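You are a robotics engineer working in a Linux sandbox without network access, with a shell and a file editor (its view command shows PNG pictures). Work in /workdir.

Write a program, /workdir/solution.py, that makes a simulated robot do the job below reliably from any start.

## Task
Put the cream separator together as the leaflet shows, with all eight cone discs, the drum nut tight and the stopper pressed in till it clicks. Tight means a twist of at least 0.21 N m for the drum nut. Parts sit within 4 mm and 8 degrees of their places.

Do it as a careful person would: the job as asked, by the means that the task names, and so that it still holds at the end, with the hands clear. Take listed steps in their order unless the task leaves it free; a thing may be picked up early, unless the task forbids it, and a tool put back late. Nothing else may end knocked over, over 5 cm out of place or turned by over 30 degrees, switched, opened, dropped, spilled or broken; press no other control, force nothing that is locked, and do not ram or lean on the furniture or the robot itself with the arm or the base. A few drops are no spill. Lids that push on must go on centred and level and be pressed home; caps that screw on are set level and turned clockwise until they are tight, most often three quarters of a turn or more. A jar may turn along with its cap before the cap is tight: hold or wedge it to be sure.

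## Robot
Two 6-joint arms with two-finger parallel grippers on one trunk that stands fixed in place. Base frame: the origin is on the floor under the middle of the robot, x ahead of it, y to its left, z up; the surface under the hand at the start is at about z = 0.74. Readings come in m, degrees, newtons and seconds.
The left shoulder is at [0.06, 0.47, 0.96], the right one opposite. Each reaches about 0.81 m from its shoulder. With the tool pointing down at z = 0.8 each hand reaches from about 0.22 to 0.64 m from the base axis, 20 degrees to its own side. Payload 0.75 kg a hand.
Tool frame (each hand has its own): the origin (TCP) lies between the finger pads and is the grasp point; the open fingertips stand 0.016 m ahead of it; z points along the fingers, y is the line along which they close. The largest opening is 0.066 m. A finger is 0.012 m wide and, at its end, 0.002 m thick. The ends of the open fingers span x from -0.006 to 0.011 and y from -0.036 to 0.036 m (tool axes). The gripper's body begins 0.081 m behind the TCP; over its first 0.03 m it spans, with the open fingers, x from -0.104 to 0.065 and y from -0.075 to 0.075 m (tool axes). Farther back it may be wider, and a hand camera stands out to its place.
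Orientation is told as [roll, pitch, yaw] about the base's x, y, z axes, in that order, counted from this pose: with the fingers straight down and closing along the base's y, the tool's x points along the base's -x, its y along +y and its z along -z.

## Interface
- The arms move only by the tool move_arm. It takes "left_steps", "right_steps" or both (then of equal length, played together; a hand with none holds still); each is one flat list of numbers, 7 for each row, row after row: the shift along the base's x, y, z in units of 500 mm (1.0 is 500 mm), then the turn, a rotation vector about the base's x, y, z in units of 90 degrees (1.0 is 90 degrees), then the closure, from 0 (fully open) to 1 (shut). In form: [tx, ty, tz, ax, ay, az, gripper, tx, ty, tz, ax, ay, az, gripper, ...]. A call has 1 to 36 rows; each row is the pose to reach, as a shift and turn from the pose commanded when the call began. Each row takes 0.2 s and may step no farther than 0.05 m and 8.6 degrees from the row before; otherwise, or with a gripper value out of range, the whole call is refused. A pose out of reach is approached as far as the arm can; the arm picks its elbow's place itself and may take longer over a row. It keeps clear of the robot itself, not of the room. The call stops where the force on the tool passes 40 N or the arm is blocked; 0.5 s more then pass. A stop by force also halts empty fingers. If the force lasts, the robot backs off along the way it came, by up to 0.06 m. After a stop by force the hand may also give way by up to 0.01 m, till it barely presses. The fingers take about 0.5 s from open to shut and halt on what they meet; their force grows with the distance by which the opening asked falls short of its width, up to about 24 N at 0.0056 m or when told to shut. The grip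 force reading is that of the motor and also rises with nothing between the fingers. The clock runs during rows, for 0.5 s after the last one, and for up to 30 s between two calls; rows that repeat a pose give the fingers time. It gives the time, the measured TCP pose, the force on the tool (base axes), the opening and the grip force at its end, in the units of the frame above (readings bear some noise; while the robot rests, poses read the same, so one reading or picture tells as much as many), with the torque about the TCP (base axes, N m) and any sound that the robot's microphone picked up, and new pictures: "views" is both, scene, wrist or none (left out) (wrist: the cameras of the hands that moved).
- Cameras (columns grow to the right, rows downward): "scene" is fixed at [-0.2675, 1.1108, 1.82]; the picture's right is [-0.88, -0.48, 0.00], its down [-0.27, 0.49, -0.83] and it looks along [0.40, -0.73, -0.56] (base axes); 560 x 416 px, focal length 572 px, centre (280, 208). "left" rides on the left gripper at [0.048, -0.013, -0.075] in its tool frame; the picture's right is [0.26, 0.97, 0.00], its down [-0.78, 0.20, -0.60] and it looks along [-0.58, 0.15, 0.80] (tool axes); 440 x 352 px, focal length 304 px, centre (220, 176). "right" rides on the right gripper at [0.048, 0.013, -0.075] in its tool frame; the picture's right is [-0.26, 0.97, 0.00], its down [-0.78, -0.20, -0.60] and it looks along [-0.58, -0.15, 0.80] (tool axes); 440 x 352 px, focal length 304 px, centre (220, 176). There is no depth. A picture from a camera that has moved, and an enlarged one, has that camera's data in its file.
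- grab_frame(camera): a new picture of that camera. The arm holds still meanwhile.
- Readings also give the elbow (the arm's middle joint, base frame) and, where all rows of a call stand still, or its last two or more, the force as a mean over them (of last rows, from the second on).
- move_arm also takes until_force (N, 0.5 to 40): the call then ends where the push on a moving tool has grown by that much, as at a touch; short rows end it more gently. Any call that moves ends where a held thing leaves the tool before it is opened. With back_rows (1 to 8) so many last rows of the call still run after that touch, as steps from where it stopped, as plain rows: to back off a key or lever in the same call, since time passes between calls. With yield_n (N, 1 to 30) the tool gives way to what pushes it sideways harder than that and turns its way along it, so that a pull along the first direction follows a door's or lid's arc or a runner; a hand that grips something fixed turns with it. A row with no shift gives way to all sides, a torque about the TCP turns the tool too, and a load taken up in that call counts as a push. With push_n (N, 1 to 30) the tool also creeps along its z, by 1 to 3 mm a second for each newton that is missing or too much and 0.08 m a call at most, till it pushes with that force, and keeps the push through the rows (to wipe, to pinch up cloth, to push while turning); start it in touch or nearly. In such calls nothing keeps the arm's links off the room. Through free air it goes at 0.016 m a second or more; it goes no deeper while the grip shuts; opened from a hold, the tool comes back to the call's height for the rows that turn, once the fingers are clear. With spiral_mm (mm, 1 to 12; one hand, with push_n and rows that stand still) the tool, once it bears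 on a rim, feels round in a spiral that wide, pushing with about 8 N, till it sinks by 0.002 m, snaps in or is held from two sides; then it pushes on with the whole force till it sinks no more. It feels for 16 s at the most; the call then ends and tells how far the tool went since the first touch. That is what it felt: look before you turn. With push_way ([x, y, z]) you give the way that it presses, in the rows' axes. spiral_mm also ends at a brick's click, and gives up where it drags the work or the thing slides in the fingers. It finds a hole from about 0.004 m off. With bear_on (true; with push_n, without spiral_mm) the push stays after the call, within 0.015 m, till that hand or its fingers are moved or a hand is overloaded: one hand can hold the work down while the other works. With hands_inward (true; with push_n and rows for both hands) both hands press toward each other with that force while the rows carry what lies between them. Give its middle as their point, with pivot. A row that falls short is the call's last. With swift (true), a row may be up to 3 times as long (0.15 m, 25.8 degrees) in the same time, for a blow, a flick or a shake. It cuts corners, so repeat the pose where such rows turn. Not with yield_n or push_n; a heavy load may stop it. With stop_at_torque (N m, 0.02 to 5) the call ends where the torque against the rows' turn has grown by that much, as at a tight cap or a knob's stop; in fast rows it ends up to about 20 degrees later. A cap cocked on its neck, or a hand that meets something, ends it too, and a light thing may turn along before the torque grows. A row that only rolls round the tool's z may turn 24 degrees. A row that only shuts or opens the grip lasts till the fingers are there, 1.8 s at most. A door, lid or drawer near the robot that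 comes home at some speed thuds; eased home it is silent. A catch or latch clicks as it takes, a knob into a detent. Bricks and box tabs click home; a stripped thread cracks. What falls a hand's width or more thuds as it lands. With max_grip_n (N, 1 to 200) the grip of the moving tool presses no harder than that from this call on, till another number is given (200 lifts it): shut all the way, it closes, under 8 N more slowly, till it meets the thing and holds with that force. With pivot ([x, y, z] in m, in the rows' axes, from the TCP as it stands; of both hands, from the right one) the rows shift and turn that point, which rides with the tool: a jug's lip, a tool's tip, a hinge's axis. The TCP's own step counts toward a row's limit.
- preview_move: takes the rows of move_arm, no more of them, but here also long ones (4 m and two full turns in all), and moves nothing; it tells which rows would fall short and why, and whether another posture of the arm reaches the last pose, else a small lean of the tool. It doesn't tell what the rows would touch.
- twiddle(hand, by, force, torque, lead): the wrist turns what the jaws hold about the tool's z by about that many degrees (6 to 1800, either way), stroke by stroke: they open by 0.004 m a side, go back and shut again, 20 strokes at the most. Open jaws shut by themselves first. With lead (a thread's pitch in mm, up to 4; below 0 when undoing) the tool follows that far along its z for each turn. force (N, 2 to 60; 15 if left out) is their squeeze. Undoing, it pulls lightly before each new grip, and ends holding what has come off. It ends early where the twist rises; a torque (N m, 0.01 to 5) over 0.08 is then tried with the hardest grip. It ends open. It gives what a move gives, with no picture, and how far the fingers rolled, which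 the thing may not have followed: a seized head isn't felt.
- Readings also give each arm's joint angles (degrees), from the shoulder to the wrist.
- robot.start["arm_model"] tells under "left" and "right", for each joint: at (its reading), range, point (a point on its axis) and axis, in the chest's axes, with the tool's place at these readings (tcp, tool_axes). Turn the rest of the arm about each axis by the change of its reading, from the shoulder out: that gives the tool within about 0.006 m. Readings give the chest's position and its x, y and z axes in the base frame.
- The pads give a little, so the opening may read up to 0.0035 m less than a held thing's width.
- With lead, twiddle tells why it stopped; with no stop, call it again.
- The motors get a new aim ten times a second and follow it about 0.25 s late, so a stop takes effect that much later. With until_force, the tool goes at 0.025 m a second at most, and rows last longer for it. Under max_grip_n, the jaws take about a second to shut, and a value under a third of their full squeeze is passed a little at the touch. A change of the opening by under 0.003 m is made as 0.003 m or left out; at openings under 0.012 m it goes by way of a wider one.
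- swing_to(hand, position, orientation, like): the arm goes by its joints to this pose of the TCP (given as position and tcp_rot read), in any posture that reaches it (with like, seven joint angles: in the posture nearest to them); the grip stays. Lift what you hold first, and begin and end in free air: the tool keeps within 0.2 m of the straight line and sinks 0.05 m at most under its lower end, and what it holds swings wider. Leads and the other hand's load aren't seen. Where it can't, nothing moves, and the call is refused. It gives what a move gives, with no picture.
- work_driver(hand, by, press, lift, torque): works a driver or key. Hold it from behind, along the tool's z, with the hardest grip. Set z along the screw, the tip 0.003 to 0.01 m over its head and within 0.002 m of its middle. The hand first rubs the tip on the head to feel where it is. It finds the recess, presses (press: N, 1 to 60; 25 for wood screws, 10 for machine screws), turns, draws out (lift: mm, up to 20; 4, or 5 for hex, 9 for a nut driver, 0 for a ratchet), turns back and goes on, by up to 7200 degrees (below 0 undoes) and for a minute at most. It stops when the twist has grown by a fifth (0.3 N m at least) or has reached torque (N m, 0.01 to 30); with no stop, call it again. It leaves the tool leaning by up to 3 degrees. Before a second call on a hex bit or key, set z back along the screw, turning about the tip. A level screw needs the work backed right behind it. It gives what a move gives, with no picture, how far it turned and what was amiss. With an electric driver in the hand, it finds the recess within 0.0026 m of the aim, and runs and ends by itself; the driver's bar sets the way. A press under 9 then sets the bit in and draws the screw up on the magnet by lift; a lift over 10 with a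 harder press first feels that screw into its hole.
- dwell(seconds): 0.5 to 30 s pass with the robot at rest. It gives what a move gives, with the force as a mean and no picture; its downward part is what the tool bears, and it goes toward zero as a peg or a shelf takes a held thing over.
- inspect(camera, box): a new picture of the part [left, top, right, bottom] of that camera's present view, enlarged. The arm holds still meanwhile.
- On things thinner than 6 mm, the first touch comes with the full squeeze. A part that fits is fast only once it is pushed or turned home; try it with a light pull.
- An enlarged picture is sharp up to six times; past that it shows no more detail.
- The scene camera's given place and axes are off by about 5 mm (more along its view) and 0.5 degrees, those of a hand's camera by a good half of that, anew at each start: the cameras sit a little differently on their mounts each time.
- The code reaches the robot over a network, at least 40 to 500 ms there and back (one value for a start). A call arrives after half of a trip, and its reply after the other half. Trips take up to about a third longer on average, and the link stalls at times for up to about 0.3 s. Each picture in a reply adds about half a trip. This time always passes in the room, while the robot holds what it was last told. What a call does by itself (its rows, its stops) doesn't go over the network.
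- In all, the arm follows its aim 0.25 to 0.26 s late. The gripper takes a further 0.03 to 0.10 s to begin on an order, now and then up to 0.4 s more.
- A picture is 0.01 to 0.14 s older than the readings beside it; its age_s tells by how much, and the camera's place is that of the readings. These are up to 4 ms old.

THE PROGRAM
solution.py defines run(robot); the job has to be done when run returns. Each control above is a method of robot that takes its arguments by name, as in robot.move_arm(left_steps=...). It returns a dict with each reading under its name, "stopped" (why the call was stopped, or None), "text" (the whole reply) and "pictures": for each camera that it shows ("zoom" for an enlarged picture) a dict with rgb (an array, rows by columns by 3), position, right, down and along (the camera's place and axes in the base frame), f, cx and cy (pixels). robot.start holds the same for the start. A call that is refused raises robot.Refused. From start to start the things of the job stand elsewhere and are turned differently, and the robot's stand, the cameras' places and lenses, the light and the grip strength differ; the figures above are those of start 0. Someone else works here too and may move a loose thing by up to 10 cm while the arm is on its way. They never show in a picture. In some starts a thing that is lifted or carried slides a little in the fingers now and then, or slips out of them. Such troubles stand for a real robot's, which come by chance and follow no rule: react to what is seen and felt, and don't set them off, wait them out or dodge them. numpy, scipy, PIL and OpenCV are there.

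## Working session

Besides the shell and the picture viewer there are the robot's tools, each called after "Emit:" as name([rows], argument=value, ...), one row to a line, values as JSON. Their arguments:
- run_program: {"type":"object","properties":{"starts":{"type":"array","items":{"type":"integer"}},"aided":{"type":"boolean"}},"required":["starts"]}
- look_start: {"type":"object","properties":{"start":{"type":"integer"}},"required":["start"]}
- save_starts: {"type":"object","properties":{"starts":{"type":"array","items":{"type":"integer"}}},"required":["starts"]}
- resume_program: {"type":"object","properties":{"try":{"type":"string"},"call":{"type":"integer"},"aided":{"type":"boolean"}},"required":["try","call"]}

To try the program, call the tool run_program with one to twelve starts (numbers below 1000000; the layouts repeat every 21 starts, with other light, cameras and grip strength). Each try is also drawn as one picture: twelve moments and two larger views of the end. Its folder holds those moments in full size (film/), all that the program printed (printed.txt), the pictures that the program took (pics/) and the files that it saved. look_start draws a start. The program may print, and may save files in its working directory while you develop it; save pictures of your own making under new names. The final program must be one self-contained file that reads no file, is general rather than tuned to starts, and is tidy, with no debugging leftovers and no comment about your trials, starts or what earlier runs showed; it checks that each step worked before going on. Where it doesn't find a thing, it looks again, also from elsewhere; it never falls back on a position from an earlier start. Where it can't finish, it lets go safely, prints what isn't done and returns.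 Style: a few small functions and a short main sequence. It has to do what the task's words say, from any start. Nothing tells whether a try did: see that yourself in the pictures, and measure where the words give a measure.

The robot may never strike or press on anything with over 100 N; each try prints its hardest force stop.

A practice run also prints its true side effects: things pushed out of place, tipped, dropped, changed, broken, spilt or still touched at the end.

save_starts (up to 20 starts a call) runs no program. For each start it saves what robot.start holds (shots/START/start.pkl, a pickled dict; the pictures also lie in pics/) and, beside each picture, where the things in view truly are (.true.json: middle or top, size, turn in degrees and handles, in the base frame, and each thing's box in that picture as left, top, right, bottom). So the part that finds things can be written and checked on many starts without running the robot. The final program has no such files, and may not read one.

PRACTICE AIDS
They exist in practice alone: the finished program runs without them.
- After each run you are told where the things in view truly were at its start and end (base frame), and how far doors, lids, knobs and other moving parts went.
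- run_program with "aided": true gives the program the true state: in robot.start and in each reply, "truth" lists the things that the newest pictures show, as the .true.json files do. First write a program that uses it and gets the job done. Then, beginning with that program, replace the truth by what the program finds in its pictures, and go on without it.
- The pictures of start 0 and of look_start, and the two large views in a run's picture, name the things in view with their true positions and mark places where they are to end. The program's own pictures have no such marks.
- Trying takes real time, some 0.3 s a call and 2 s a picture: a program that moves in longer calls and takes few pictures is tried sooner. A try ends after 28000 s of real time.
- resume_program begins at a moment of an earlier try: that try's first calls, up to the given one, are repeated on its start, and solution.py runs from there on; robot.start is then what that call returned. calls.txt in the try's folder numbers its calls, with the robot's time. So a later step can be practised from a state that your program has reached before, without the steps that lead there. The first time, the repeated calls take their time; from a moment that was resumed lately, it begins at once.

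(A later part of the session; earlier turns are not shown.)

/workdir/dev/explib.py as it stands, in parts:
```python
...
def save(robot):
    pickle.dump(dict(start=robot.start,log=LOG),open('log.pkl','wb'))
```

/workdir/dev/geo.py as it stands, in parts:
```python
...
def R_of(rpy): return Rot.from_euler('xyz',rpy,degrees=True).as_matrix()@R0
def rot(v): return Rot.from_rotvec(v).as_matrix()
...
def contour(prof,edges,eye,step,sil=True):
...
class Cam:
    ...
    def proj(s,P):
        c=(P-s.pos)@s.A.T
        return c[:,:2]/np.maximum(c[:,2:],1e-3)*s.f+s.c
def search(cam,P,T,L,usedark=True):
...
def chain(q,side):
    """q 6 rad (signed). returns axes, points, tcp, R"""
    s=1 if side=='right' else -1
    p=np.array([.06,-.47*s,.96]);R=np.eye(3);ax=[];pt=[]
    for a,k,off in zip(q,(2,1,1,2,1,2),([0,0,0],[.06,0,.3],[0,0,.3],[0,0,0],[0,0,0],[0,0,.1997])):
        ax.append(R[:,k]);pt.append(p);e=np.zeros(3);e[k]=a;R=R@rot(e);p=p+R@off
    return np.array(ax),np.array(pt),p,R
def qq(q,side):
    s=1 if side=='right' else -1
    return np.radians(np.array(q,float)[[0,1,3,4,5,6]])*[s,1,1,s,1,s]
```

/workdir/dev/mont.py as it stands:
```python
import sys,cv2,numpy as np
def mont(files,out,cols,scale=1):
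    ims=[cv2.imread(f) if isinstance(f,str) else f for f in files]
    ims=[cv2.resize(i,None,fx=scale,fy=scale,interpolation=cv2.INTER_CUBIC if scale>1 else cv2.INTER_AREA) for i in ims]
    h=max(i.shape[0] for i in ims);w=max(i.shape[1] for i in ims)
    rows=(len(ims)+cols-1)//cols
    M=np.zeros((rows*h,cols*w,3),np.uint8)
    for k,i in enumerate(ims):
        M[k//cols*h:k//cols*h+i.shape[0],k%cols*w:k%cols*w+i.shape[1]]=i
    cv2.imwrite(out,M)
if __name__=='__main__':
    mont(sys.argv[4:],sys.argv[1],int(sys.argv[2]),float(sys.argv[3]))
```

View /workdir/dev/m.png

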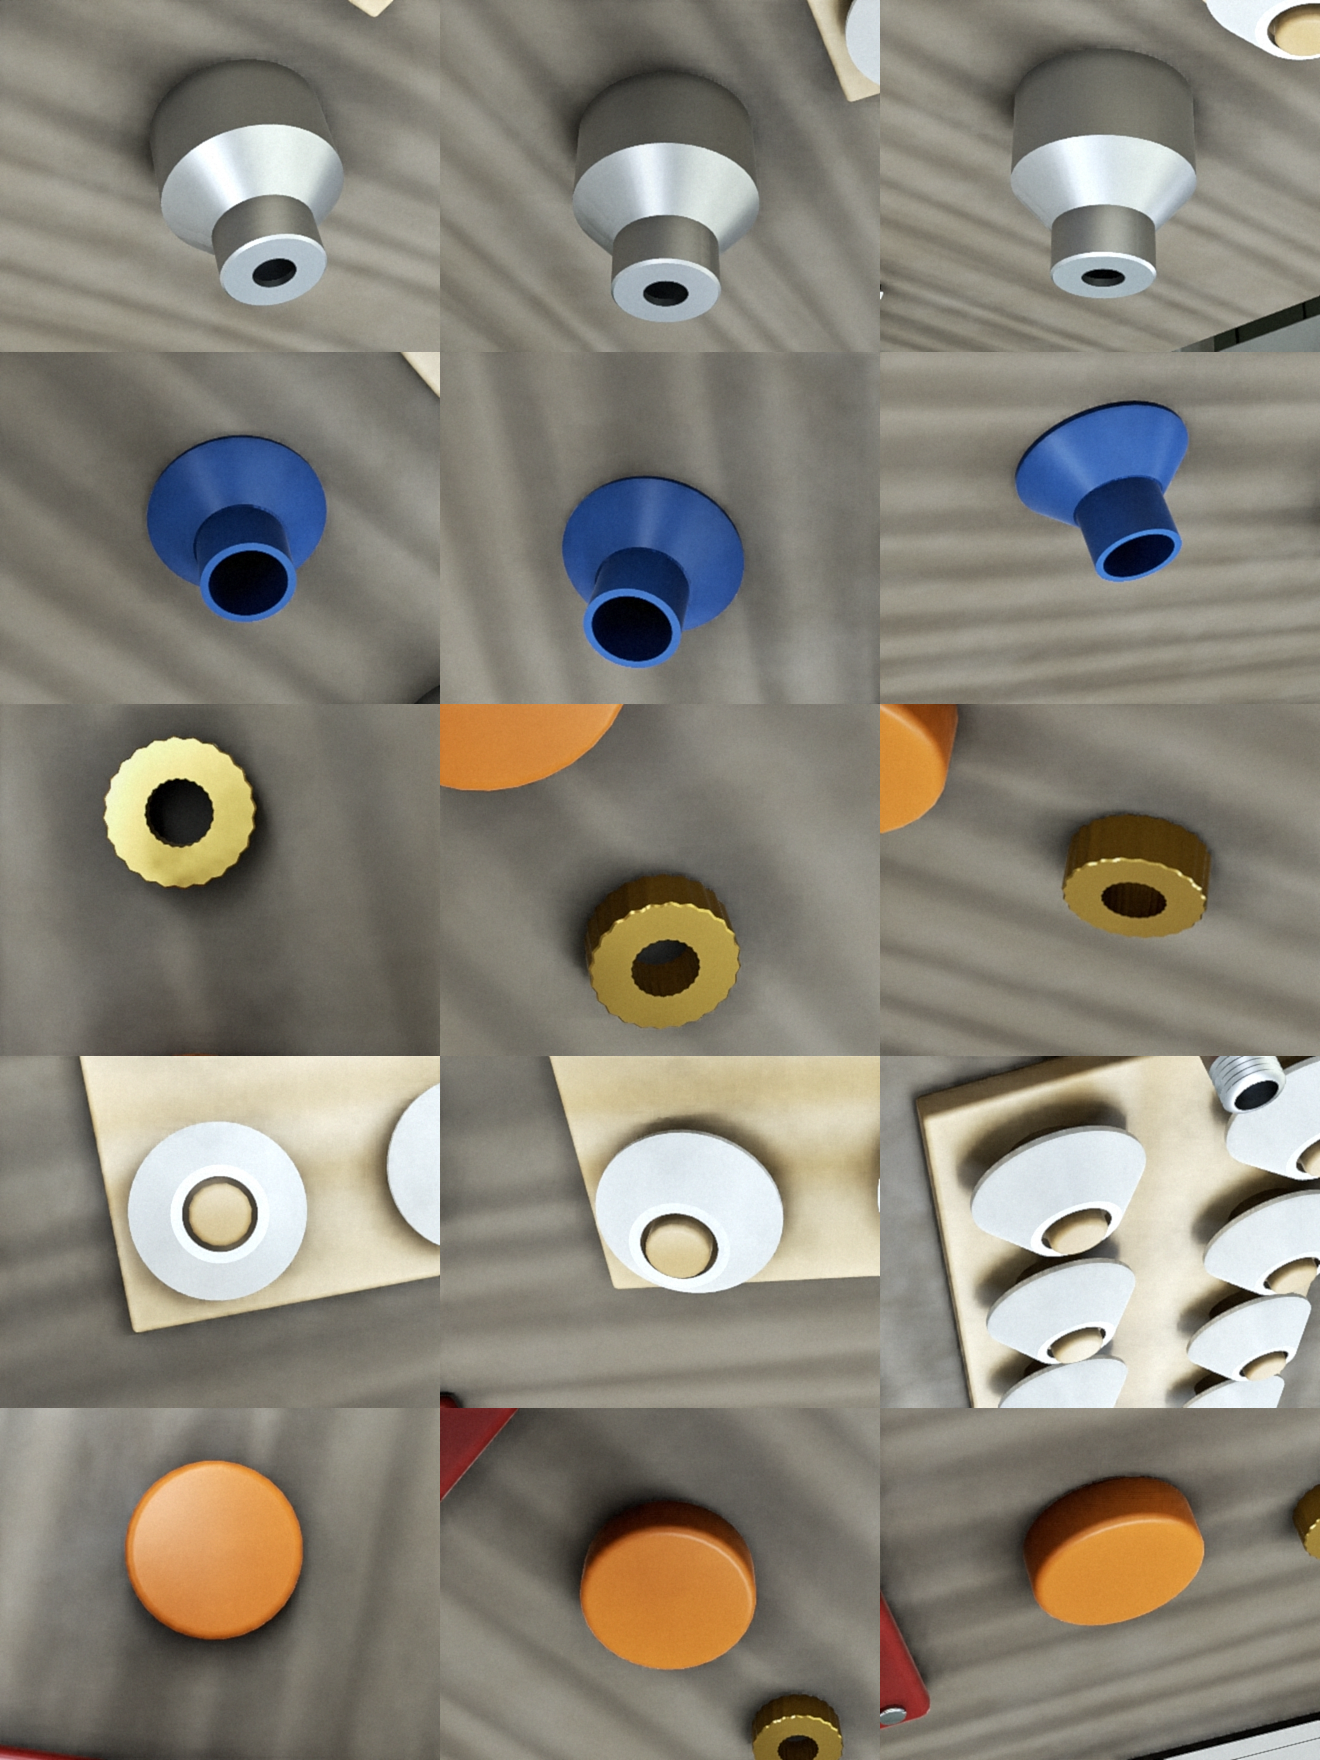

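View /workdir/dev/m2.png

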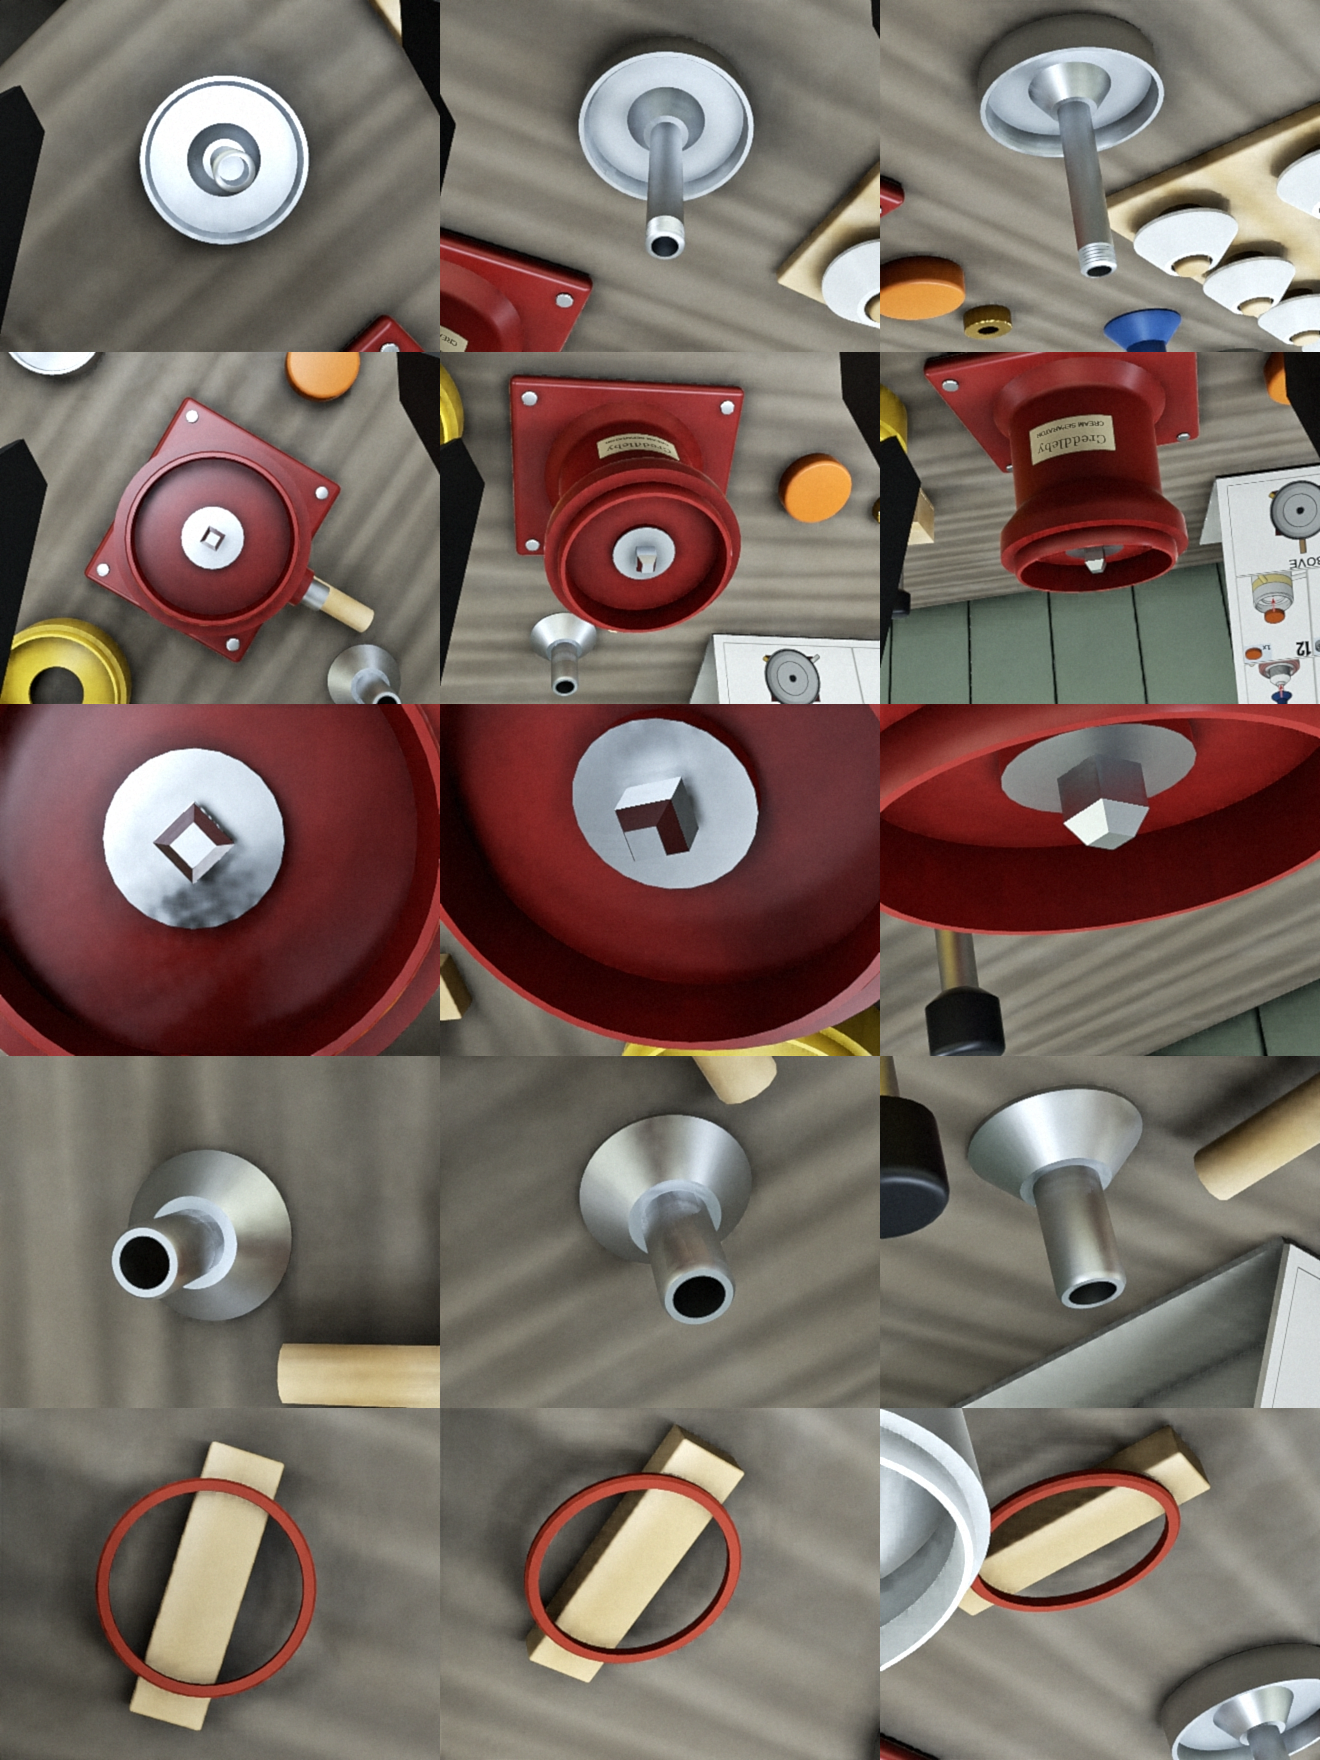

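View /workdir/dev/m3.png

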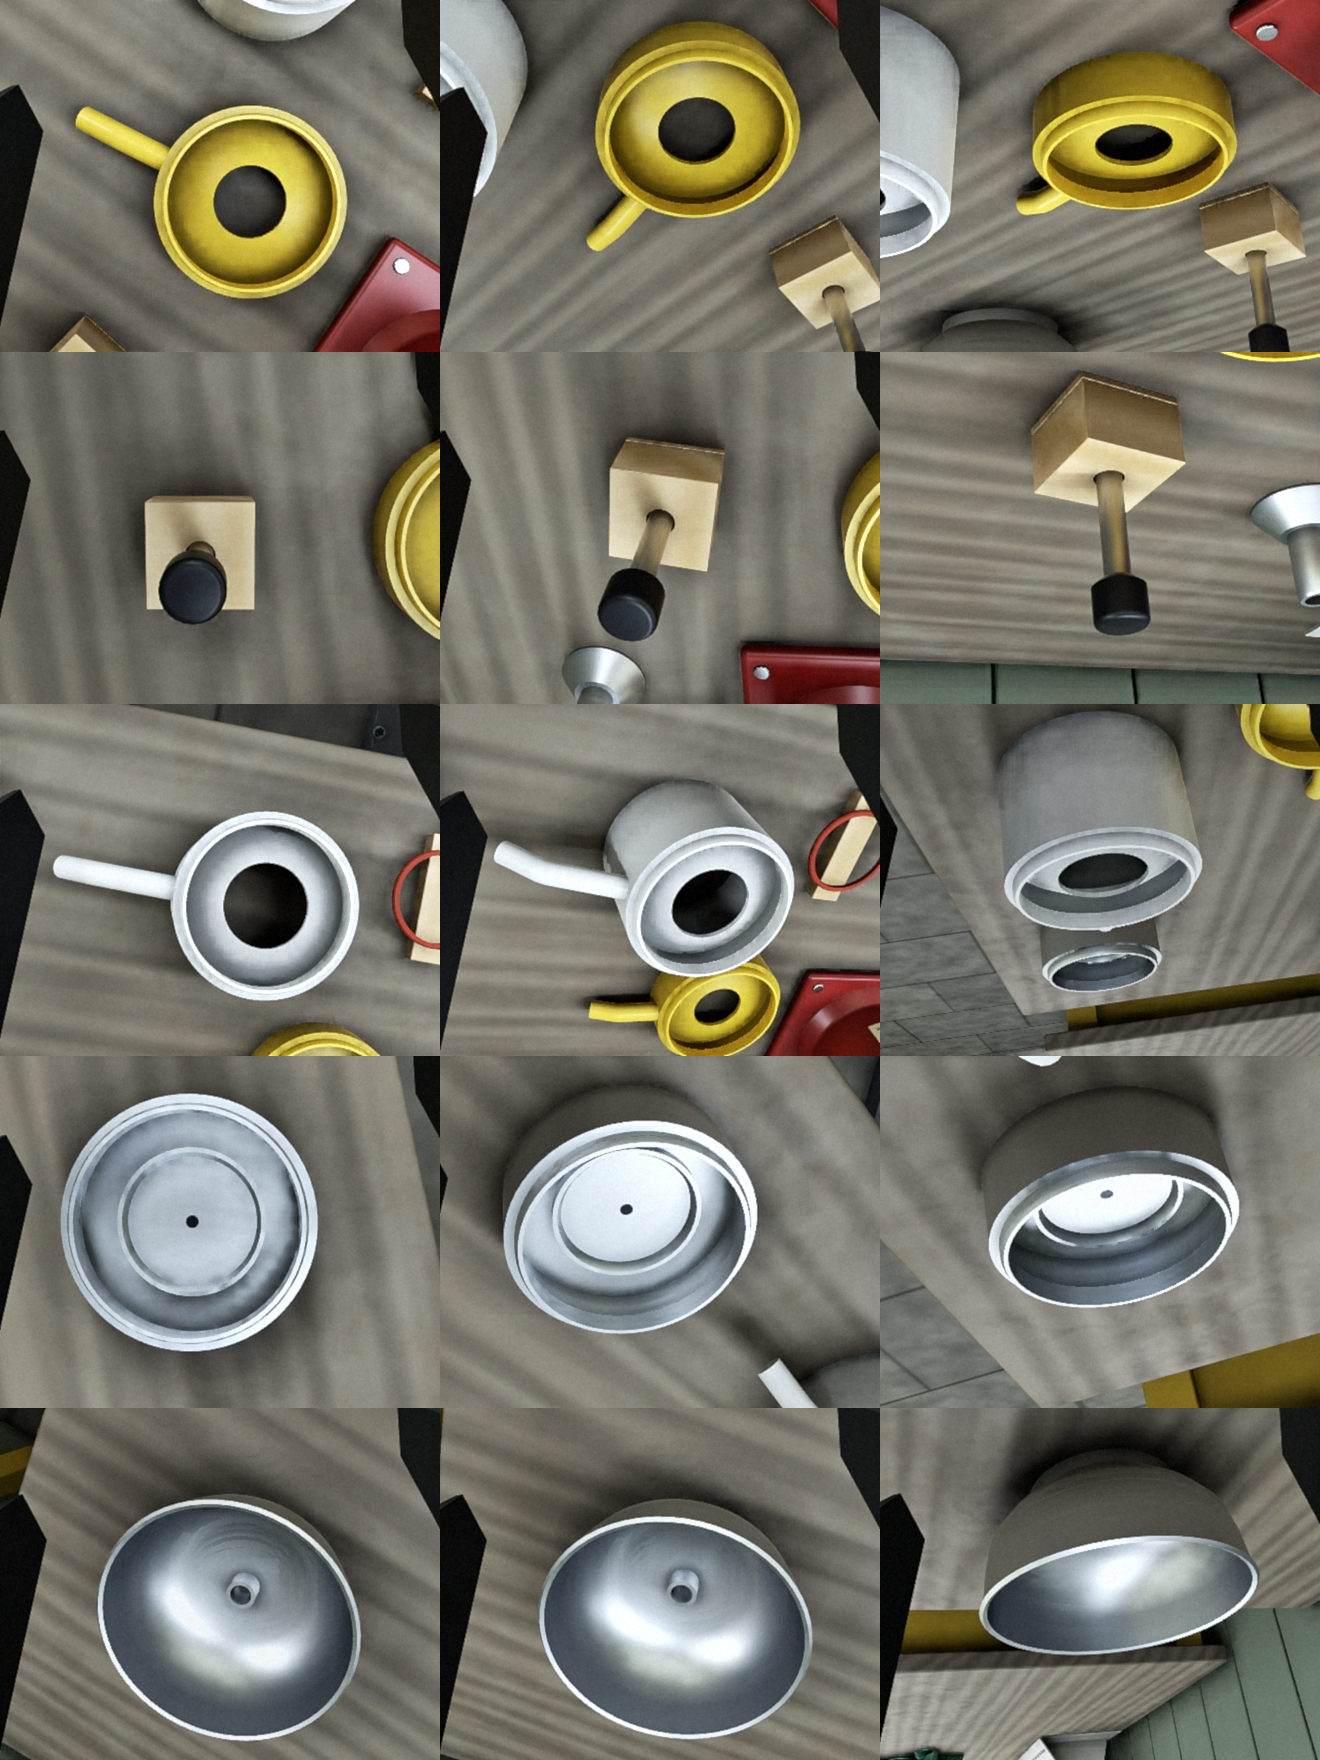

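```bash
cd /workdir; cat >> dev/geo.py <<'E'
MOUNT={s:(np.array([.048,.013*k,-.075])) for s,k in(('right',1),('left',-1))}
def torques(q,side):
    ax,pt,p,R=chain(q,side)
    w=pt[3];e=pt[2];S=pt[1]
    ms=[(.8,S+(e-S)*.7,1),(.7,e+(w-e)*.6,2),(.9,w+R[:,2]*.08,5)]
    return np.array([sum(ax[j]@np.cross(c-pt[j],[0,0,-9.81*m]) for m,c,k in ms if k>=j) for j in range(6)])
def truecam(th,q,side,tp,tR,pos,A):
    """th: 6 offsets, 6 mount, 3 base shift, 4 compliance"""
    tau=torques(q,side)
    dq=th[:6].copy();dq[1:5]+=th[15:19]*tau[1:5]
    _,_,p0,R0_=chain(q,side);_,_,p1,R1=chain(q+dq,side)
    Q=R1@R0_.T;p=tp+p1-p0+th[12:15]
    R=Q@tR
    return p+Q@(pos-tp)+R@th[6:9],A@Q.T@rot(R@th[9:12]).T,p,R
E
cat > dev/a5.py <<'E'
import pickle,sys
sys.path.insert(0,'dev')
from geo import *
from scipy.optimize import least_squares
np.set_printoptions(precision=2,suppress=True,linewidth=200)
O=pickle.load(open('dev/poses1.pkl','rb'))
good=[o for o in O if o['med']<.25]
cams=[Cam(o['p']) for o in good]
sg=np.r_[[.05]*6,[.003]*3,[.005]*3,[.003]*3,[.003]*4]
def res(th,w=1):
    out=[]
    for o,c in zip(good,cams):
        pos,A,_,_=truecam(th,qq(o['q'],'right'),'right',o['tp'],o['tR'],c.pos,c.A)
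        k=(o['P']-pos)@A.T;uv=k[:,:2]/k[:,2:]*c.f+c.c
        out.append(((uv-o['m'])*o['n']).sum(1))
    return np.concatenate(out+[th/sg*.3])
s=least_squares(res,np.zeros(19),x_scale=sg);th=s.x
print(np.degrees(th[:6]),th[6:9]*1e3,np.degrees(th[9:12]),th[12:15]*1e3,th[15:]*1e3,np.median(abs(s.fun)))
np.save('dev/th1.npy',th)
E
python3 dev/a5.py
cat > dev/a6.py <<'E'
import pickle,sys
sys.path.insert(0,'dev')
from geo import *
np.set_printoptions(precision=2,suppress=True,linewidth=200)
d=pickle.load(open('runs/005_start1/log.pkl','rb'))
rows=[]
for l in d['log']:
    if 'q0' in l and l['arm']=='right':
        rows.append(np.r_[l['q']-l['q0'],l['q']-l['cq'],torques(l['q'],'right'),len(l['Q'])])
rows=np.array(rows)
for j in range(6):
    m=abs(rows[:,j])>np.radians(3)
    A=np.c_[np.sign(rows[m,j]),np.ones(m.sum()),rows[m,12+j],np.sign(rows[m,j])*abs(rows[m,12+j])]
    y=np.degrees(rows[m,6+j]);c=np.linalg.lstsq(A,y,rcond=1e-6)[0];print(j,m.sum(),c*1,'res',np.std(y-A@c).round(3),'tau range',rows[:,12+j].min().round(2),rows[:,12+j].max().round(2))
E
python3 dev/a6.py
```

```text
[ 0.44  0.13  0.53 -1.66 -0.68  5.66] [-5.44  0.61 -1.53] [ 0.18  0.2  -0.35] [-0.07  0.63 -2.05] [ 0.08 -0.96 -9.42 -2.52] 0.2531443704315717
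0 43 [ 0.   -0.29  0.    0.  ] res 0.471 tau range 0.0 0.0
1 75 [-0.46 -0.66  0.18 -0.03] res 0.768 tau range 0.11 9.91
2 106 [ 1.44 -0.41  0.06 -0.52] res 1.283 tau range 3.02 4.15
3 55 [-0.4   0.28  0.77  0.46] res 0.852 tau range -0.39 0.37
4 101 [-0.1   0.89 -1.21 -0.42] res 1.311 tau range -0.4 0.32
5 81 [-0.33 -0.14 -0.    0.  ] res 0.876 tau range -0.0 0.0
```

```bash
cd /workdir; cat > dev/shape.py <<'E'
import pickle,sys,os
sys.path.insert(0,'dev')
from geo import *
from mont import mont
from scipy.optimize import least_squares
np.set_printoptions(precision=1,suppress=True,linewidth=200)
d=pickle.load(open('runs/005_start1/log.pkl','rb'));th=np.load('dev/th1.npy')
V={}
for l in d['log']:
    r=l['rep'];p=r.get('pictures',{}).get('zoom')
    if p is None: continue
    c=Cam(p);c.pos,c.A,_,_=truecam(th,l['q'],'right',np.array(r['right_position']),R_of(r['right_tcp_rot']),c.pos,c.A)
    V.setdefault(l['tag'],[]).append(c)
C={t['name']:np.r_[t['centre'][:2],t['foot_top_z'][0]] for t in d['start']['truth']}
C.update(housing=[.526,-.298,.74],nut=[.554,-.071,.74],float=[.531,-.148,.74],stopper=[.625,-.499,.74],bowl=[.655,-.818,.74]);C['spindle']=C['housing']
def fit(name,prof,edges,fixed=(),Ls=(14,10,6,4,3,2),views=None,c0=None):
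    """prof: list of (r,z) with names or numbers; params dict"""
    cams=views or V[name];c0=np.array(C[name] if c0 is None else c0,float)
    pts,par=prof;keys=[k for k in par if k not in fixed]
    def P(x):
        v=dict(par);v.update(zip(keys,x))
        return np.array([[eval(str(a),{},v) for a in p] for p in pts])*1e-3
    nk=len(keys);x=np.r_[[par[k] for k in keys],0,0,np.zeros(6*len(cams))].astype(float);x0=x.copy()
    base=[(c.pos.copy(),c.A.copy()) for c in cams]
    def setc(x,i):
        y=x[nk+2+6*i:nk+8+6*i];c=c0+np.r_[x[nk:nk+2],0]*1e-3;Q=rot(np.radians(y[3:]))
        cams[i].pos=c+Q@(base[i][0]-c)+y[:3]*1e-3;cams[i].A=base[i][1]@Q.T;return c
    # coarse shift
    for i,cam in enumerate(cams):
        c=setc(x,i);Pp,T,ids=contour(P(x[:nk]),edges,cam.pos-c,.001)
        g=cv2.GaussianBlur(cam.im,(0,0),2.5);gx,gy=cv2.Sobel(g,-1,1,0)/8,cv2.Sobel(g,-1,0,1)/8
        uv=cam.proj(Pp+c);t=cam.proj(Pp+c+1e-4*T)-uv;t/=np.linalg.norm(t,axis=1,keepdims=True);best=(-1,)
        z=((Pp+c-cam.pos)@cam.A[2]).mean();W=int(min(.02 if name in('bowl','housing','stopper','spindle') else .008,1)*cam.f/z)
        for du in range(-W,W+1,2):
            for dv in range(-W,W+1,2):
                u=np.clip((uv[:,0]+du).astype(int),0,439);v=np.clip((uv[:,1]+dv).astype(int),0,351)
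                s=np.minimum(np.linalg.norm(gx[v,u]*t[:,1:]-gy[v,u]*t[:,:1],axis=1),6).sum()
                if s>best[0]: best=(s,du,dv)
        x[nk+2+6*i:nk+5+6*i]=-(cam.A[0]*best[1]+cam.A[1]*best[2])*z/cam.f*1e3
    for L in Ls:
        obs=[]
        for i,cam in enumerate(cams):
            c=setc(x,i);pr=P(x[:nk]);Pp,T,ids=contour(pr,edges,cam.pos-c,.0015)
            m,n,ok,_=search(cam,Pp+c,T,L,name!='stopper' and name!='x')
            Pp,ids=Pp[ok],ids[ok];a=np.arctan2(Pp[:,1],Pp[:,0]);j=ids%100
            j2=np.where(ids>=100,np.minimum(j+1,len(pr)-1),j);f=np.where(ids>=100,(Pp[:,2]-pr[j,1])/(pr[j2,1]-pr[j,1]+1e-12),0)
            obs.append((a,j,j2,f,m[ok],n[ok]))
        def res(x):
            pr=P(x[:nk]);o=[]
            for i,(a,j,j2,f,m,n) in enumerate(obs):
                c=setc(x,i);rz=pr[j]*(1-f[:,None])+pr[j2]*f[:,None]
                o.append(((cams[i].proj(np.c_[rz[:,0]*np.cos(a),rz[:,0]*np.sin(a),rz[:,1]]+c)-m)*n).sum(1))
            y=x[nk+2:].reshape(-1,6)
            return np.concatenate(o),np.r_[(x[:nk]-x0[:nk])/4,(y/[1,1,1,.3,.3,.3]).ravel()]
        for _ in range(3):
            w=1/np.sqrt(1+(res(x)[0]/(L*.25))**2)
            def f2(x):
                a,b=res(x);return np.r_[a*w,b]
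            x=least_squares(f2,x).x
    print(name,' '.join(f'{k}={v:.1f}' for k,v in zip(keys,x)),'c',np.round(c0[:2]*1e3+x[nk:nk+2],1),'med %.2f'%np.median(abs(res(x)[0])),'shift',abs(x[nk+2:].reshape(-1,6)[:,:3]).max().round(1))
    ims=[]
    for i,cam in enumerate(cams):
        c=setc(x,i);Pp,T,ids=contour(P(x[:nk]),edges,cam.pos-c,.002)
        im=cv2.resize(cam.rgb[...,::-1].copy(),None,fx=1.4,fy=1.4,interpolation=cv2.INTER_CUBIC)
        for u in (cam.proj(Pp+c)+.5)*1.4-.5: cv2.circle(im,(int(u[0]*16),int(u[1]*16)),12,(0,255,0),-1,cv2.LINE_AA,4)
        ims.append(im)
    for c,b in zip(cams,base): c.fit=(c.pos,c.A);c.pos,c.A=b
    return ims
S={
'drum hood':(([('a',0),('a','h1'),('b','h2'),('b','H-.7'),('b-.7','H'),('c','H'),('c','H-4')],dict(a=34.5,h1=34,b=18.5,h2=54,H=75,c=7.5)),[0,1,2,3,5],('a','H')),
'necked top disc':(([('a',0),('a','t'),('b','h'),('b','H'),('c','H'),('c',15)],dict(a=29,t=1.2,b=14.5,h=18,H=38,c=12)),[0,1,2,3,4],('a',)),
'nut':(([('a',0),('a','H'),('c','H'),('c',0)],dict(a=14,H=11,c=6.5)),[0,1,2,3],()),
'cone disc':(([('a',0),('a','t'),('b','H'),('c','H'),('c',16),('p',16),('p','Z'),(0,'Z')],dict(a=29,t=1.2,b=15,H=18,c=11.5,p=9.5,Z=20)),[0,1,2,3,6],('a',)),
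'float':(([('a',0),('a','H-1.5'),('a-1.5','H'),(0,'H')],dict(a=25,H=15)),[0,1],()),
'drum base':(([('a',0),('a','h'),('b','h'),('b','f'),('c','f'),('d','g'),('e','g'),('e','H-1'),('e-1','H'),('i','H'),('i',80)],dict(a=39,h=17,b=36.5,f=6,c=16,d=9.5,g=20,e=6.5,H=95,i=4.5)),[0,1,2,3,4,5,7,9],('a',)),
'disc carrier':(([('a',0),('a','t'),('b','h'),('c','h'),('c','H-1'),('c-1','H'),('i','H'),('i',20)],dict(a=29,t=1.2,b=14.5,h=18,c=10,H=58,i=7.3)),[1,2,4,6],('a',)),
'sealing ring':(([('a',0),('a','H'),('b','H'),('b',0)],dict(a=35,b=31,H=4)),[0,1,2,3],('a',)),
'cream spout':(([('a',0),('a','h'),('b2','h'),('b','H'),('c','H'),('c','f'),('i','f'),('i','f-2')],dict(a=54,h=26,b=50,b2=50,H=33,c=47,f=18,i=21)),[0,1,2,3,4,5,6],('a',)),
'skim milk spout':(([('a',0),('a','h'),('b2','h'),('b','H'),('c','H'),('c','f'),('i','f'),('i','f-2')],dict(a=54,h=72,b=50,b2=50,H=79,c=47,f=62,i=23)),[0,1,2,3,4,5,6],('a',)),
'float chamber':(([('a',0),('a','h'),('b2','h'),('b','H'),('c','H'),('c','f'),('d','f'),('d','g'),('e','g'),('e','f'),('i','f')],dict(a=54,h=34,b=50,b2=50,H=41,c=47,f=12,d=33,e=30.5,g=15,i=3)),[0,1,2,3,4,7,8,10],('a',)),
'bowl':(([('f',0),('f','g'),('a-12','H-45'),('a-3','H-22'),('a','H'),('b','H'),(70,30),(10,14),('s','k'),('i','k')],dict(f=54,g=12,a=92,b=88.5,H=88,s=10,i=7,k=28)),[0,4,5,8,9],('f',)),
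'housing':(([('k',12),('w',20),('w',92),('a','h0'),('a','h'),('b','h'),('b','H'),('c','H'),('c','f'),('d','f+2'),(0,'f+2')],dict(k=62,w=50,a=58,h0=104,h=116,b=50,H=124,c=47,f=110,d=18)),[0,4,6,7,9],()),
'stopper':(([(6,30),('s',30),('s','g-4'),('a','g'),('a','H-2'),('a-2','H'),(0,'H')],dict(s=6,a=12,g=80,H=98)),[3,4],()),
}
if __name__=='__main__':
    ims=[]
    for n in S:
        if any(n.startswith(a) for a in sys.argv[1:]): ims+=fit(n,*S[n])
    mont(ims,'dev/m.png',3)
E
python3 dev/shape.py 'drum hood' necked cone 'drum base'
```

```text
drum hood h1=37.1 b=18.8 h2=56.0 c=7.7 c [520.1 185.6] med 0.17 shift 0.7
necked top disc t=1.6 b=14.0 h=17.4 H=37.8 c=11.5 c [503.9  43.9] med 0.18 shift 1.0
cone disc t=0.0 b=11.4 H=16.2 c=11.4 p=9.4 Z=18.9 c [378.2 -90. ] med 0.12 shift 2.3
drum base h=18.9 b=36.6 f=8.0 c=17.7 d=10.1 g=21.1 e=6.9 H=96.0 i=4.7 c [ 341.6 -226.2] med 0.20 shift 0.8
```

View /workdir/dev/m.png

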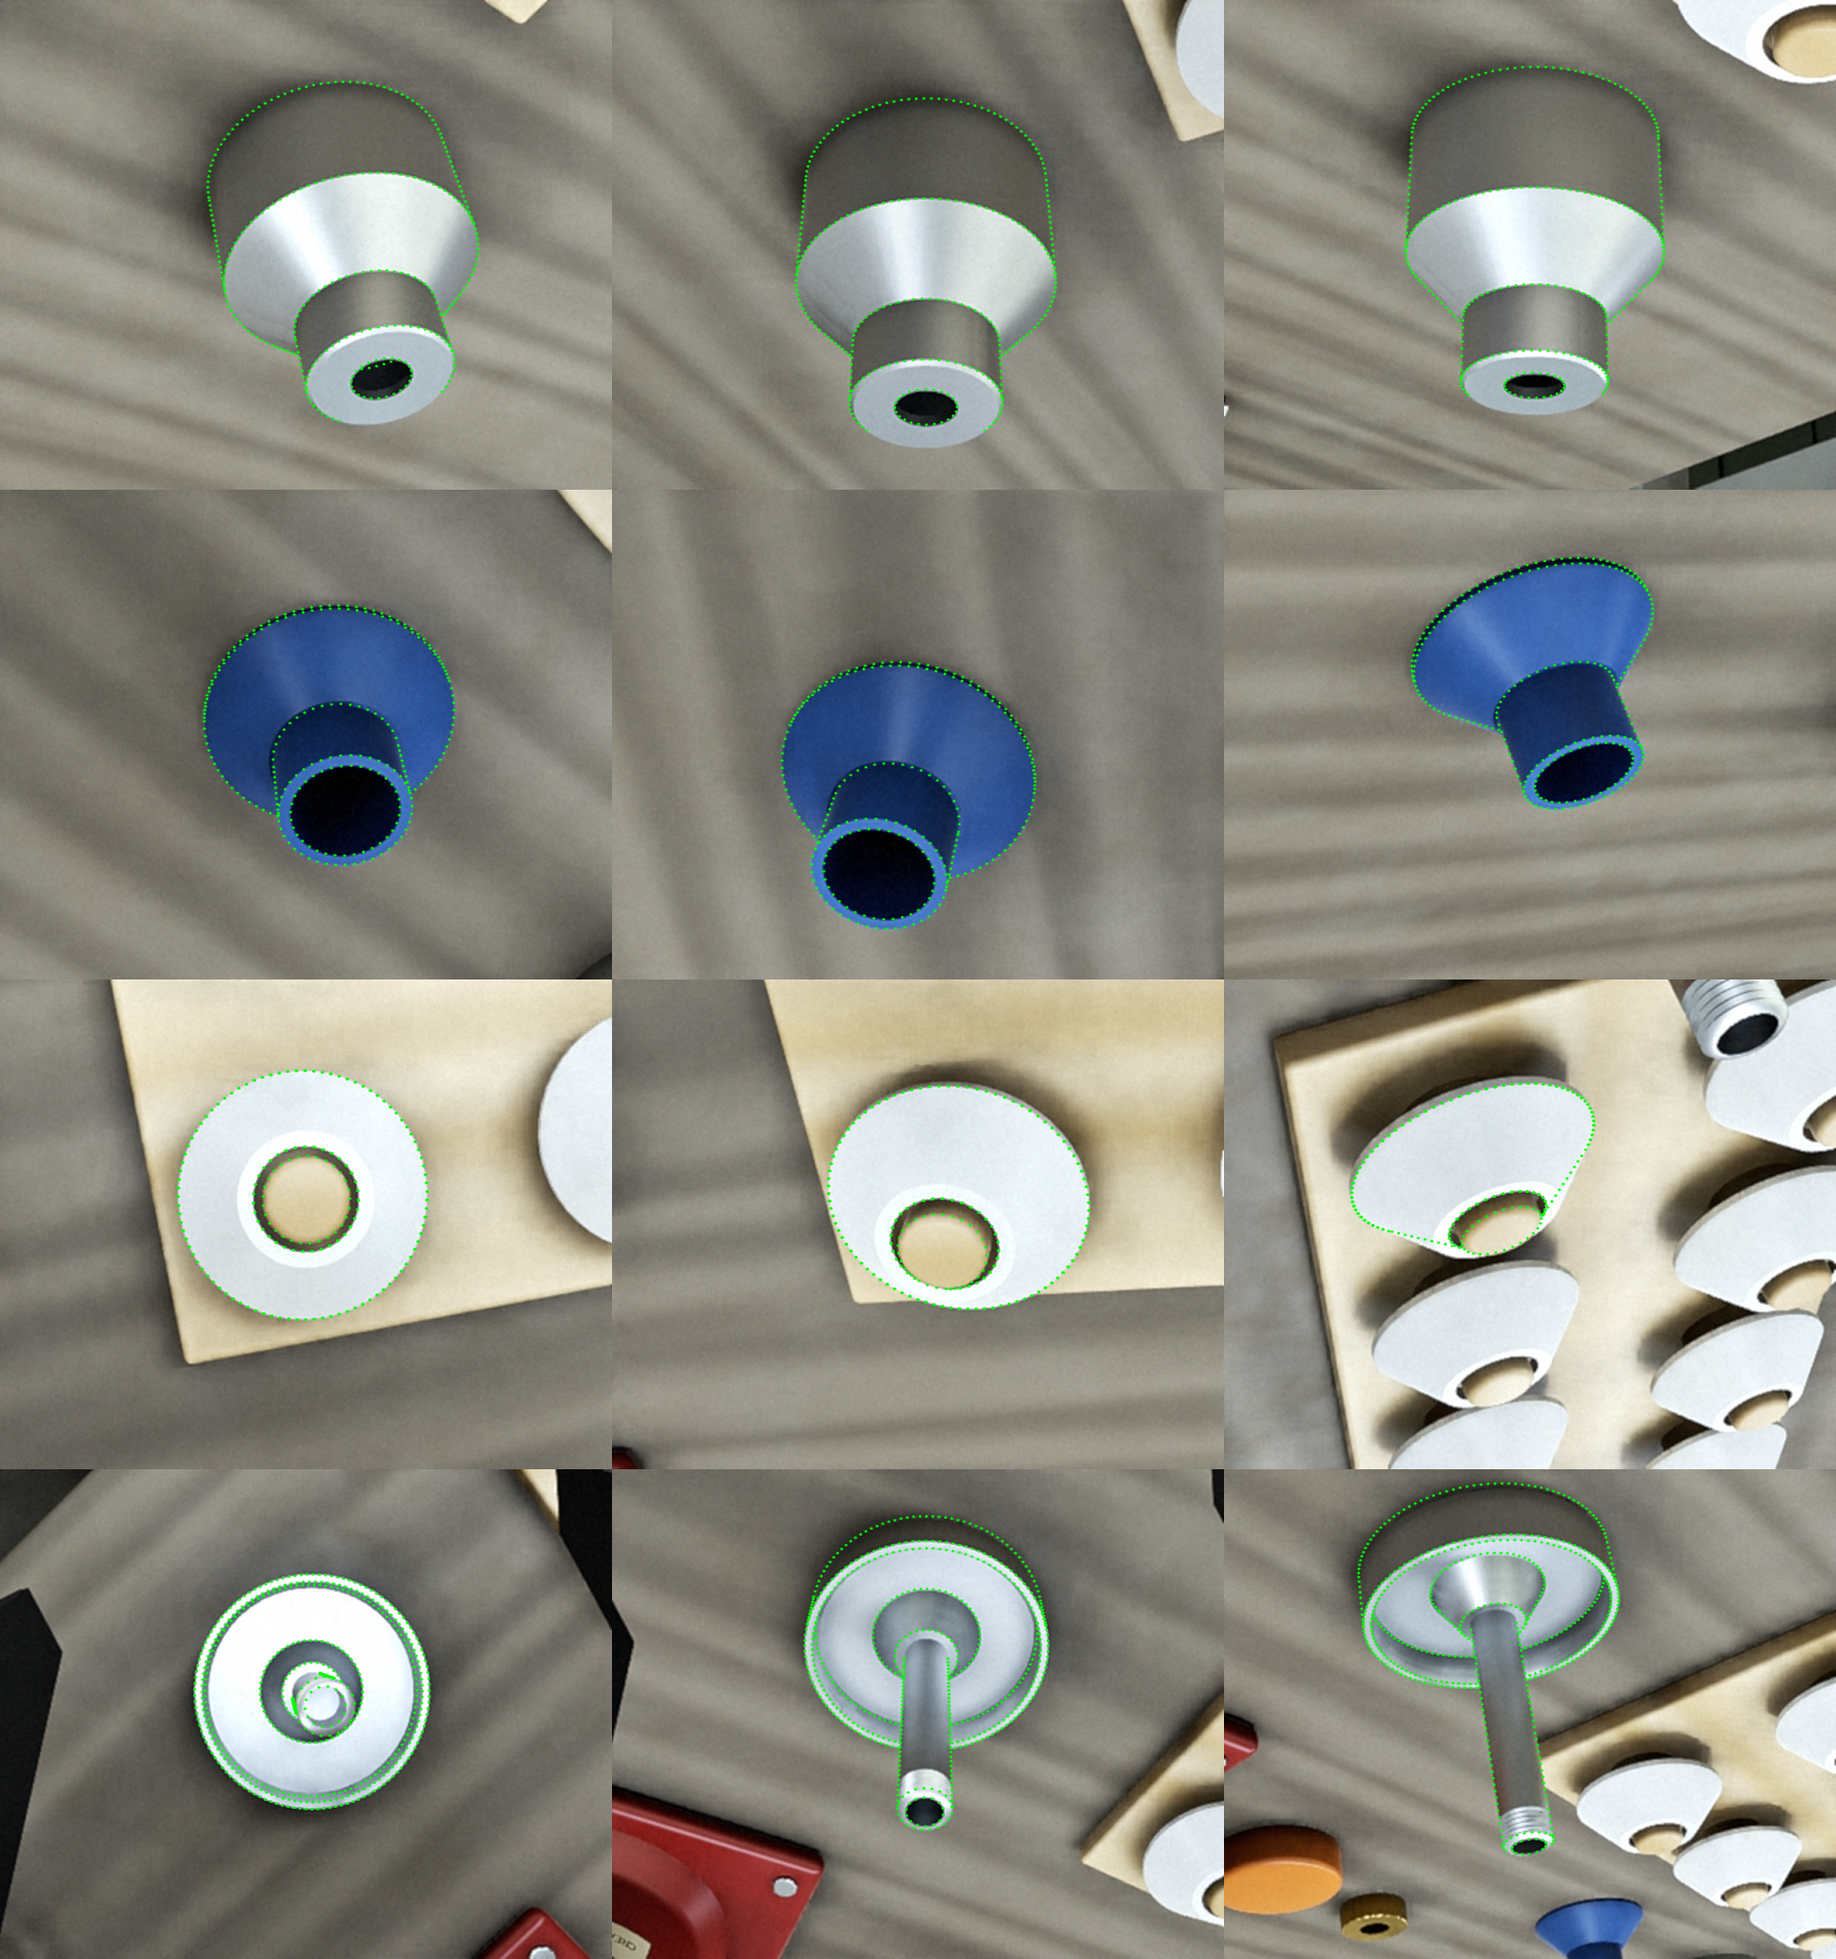

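```bash
cd /workdir; python3 dev/shape.py nut float 'disc c' seal cream skim >/dev/null;  python3 dev/shape.py nut float 'disc c' seal cream skim; python3 - <<'E'
import cv2
i=cv2.imread('/workdir/dev/m.png');cv2.imwrite('/workdir/dev/m.png',cv2.resize(i,None,fx=.62,fy=.62,interpolation=cv2.INTER_AREA))
E
cp dev/m.png dev/m2.png; python3 dev/shape.py bowl housing stopper
```

```text
nut a=15.6 H=11.4 c=7.0 c [549.7 -71.3] med 0.56 shift 1.1
float a=26.8 H=16.4 c [ 530.3 -148.7] med 0.66 shift 2.7
disc carrier t=-0.2 b=15.0 h=16.1 c=9.9 H=57.1 i=7.4 c [ 686.1 -343. ] med 0.15 shift 0.6
sealing ring b=31.0 H=3.2 c [ 331.8 -400.5] med 0.26 shift 3.3
cream spout h=18.8 b=49.7 b2=50.3 H=26.0 c=47.8 f=15.5 i=23.7 c [ 488.4 -477.4] med 0.85 shift 3.1
skim milk spout h=69.2 b=49.4 b2=50.6 H=72.7 c=48.3 f=60.6 i=24.4 c [ 352.7 -557.7] med 0.64 shift 5.1
float chamber h=34.0 b=49.7 b2=49.6 H=39.7 c=47.8 f=12.3 d=33.7 e=31.5 g=13.5 i=2.7 c [ 341.7 -769.7] med 0.36 shift 2.7
bowl g=9.4 a=90.2 b=90.2 H=82.2 s=8.1 i=8.1 k=19.0 c [ 650.6 -793.5] med 0.30 shift 4.0
housing k=58.0 w=47.2 a=56.3 h0=99.8 h=116.0 b=47.2 H=124.0 c=47.2 f=109.7 d=18.0 c [ 522.5 -300.6] med 0.40 shift 2.4
stopper s=5.8 a=11.7 g=85.4 H=103.4 c [ 622.  -487.2] med 0.17 shift 0.6
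```

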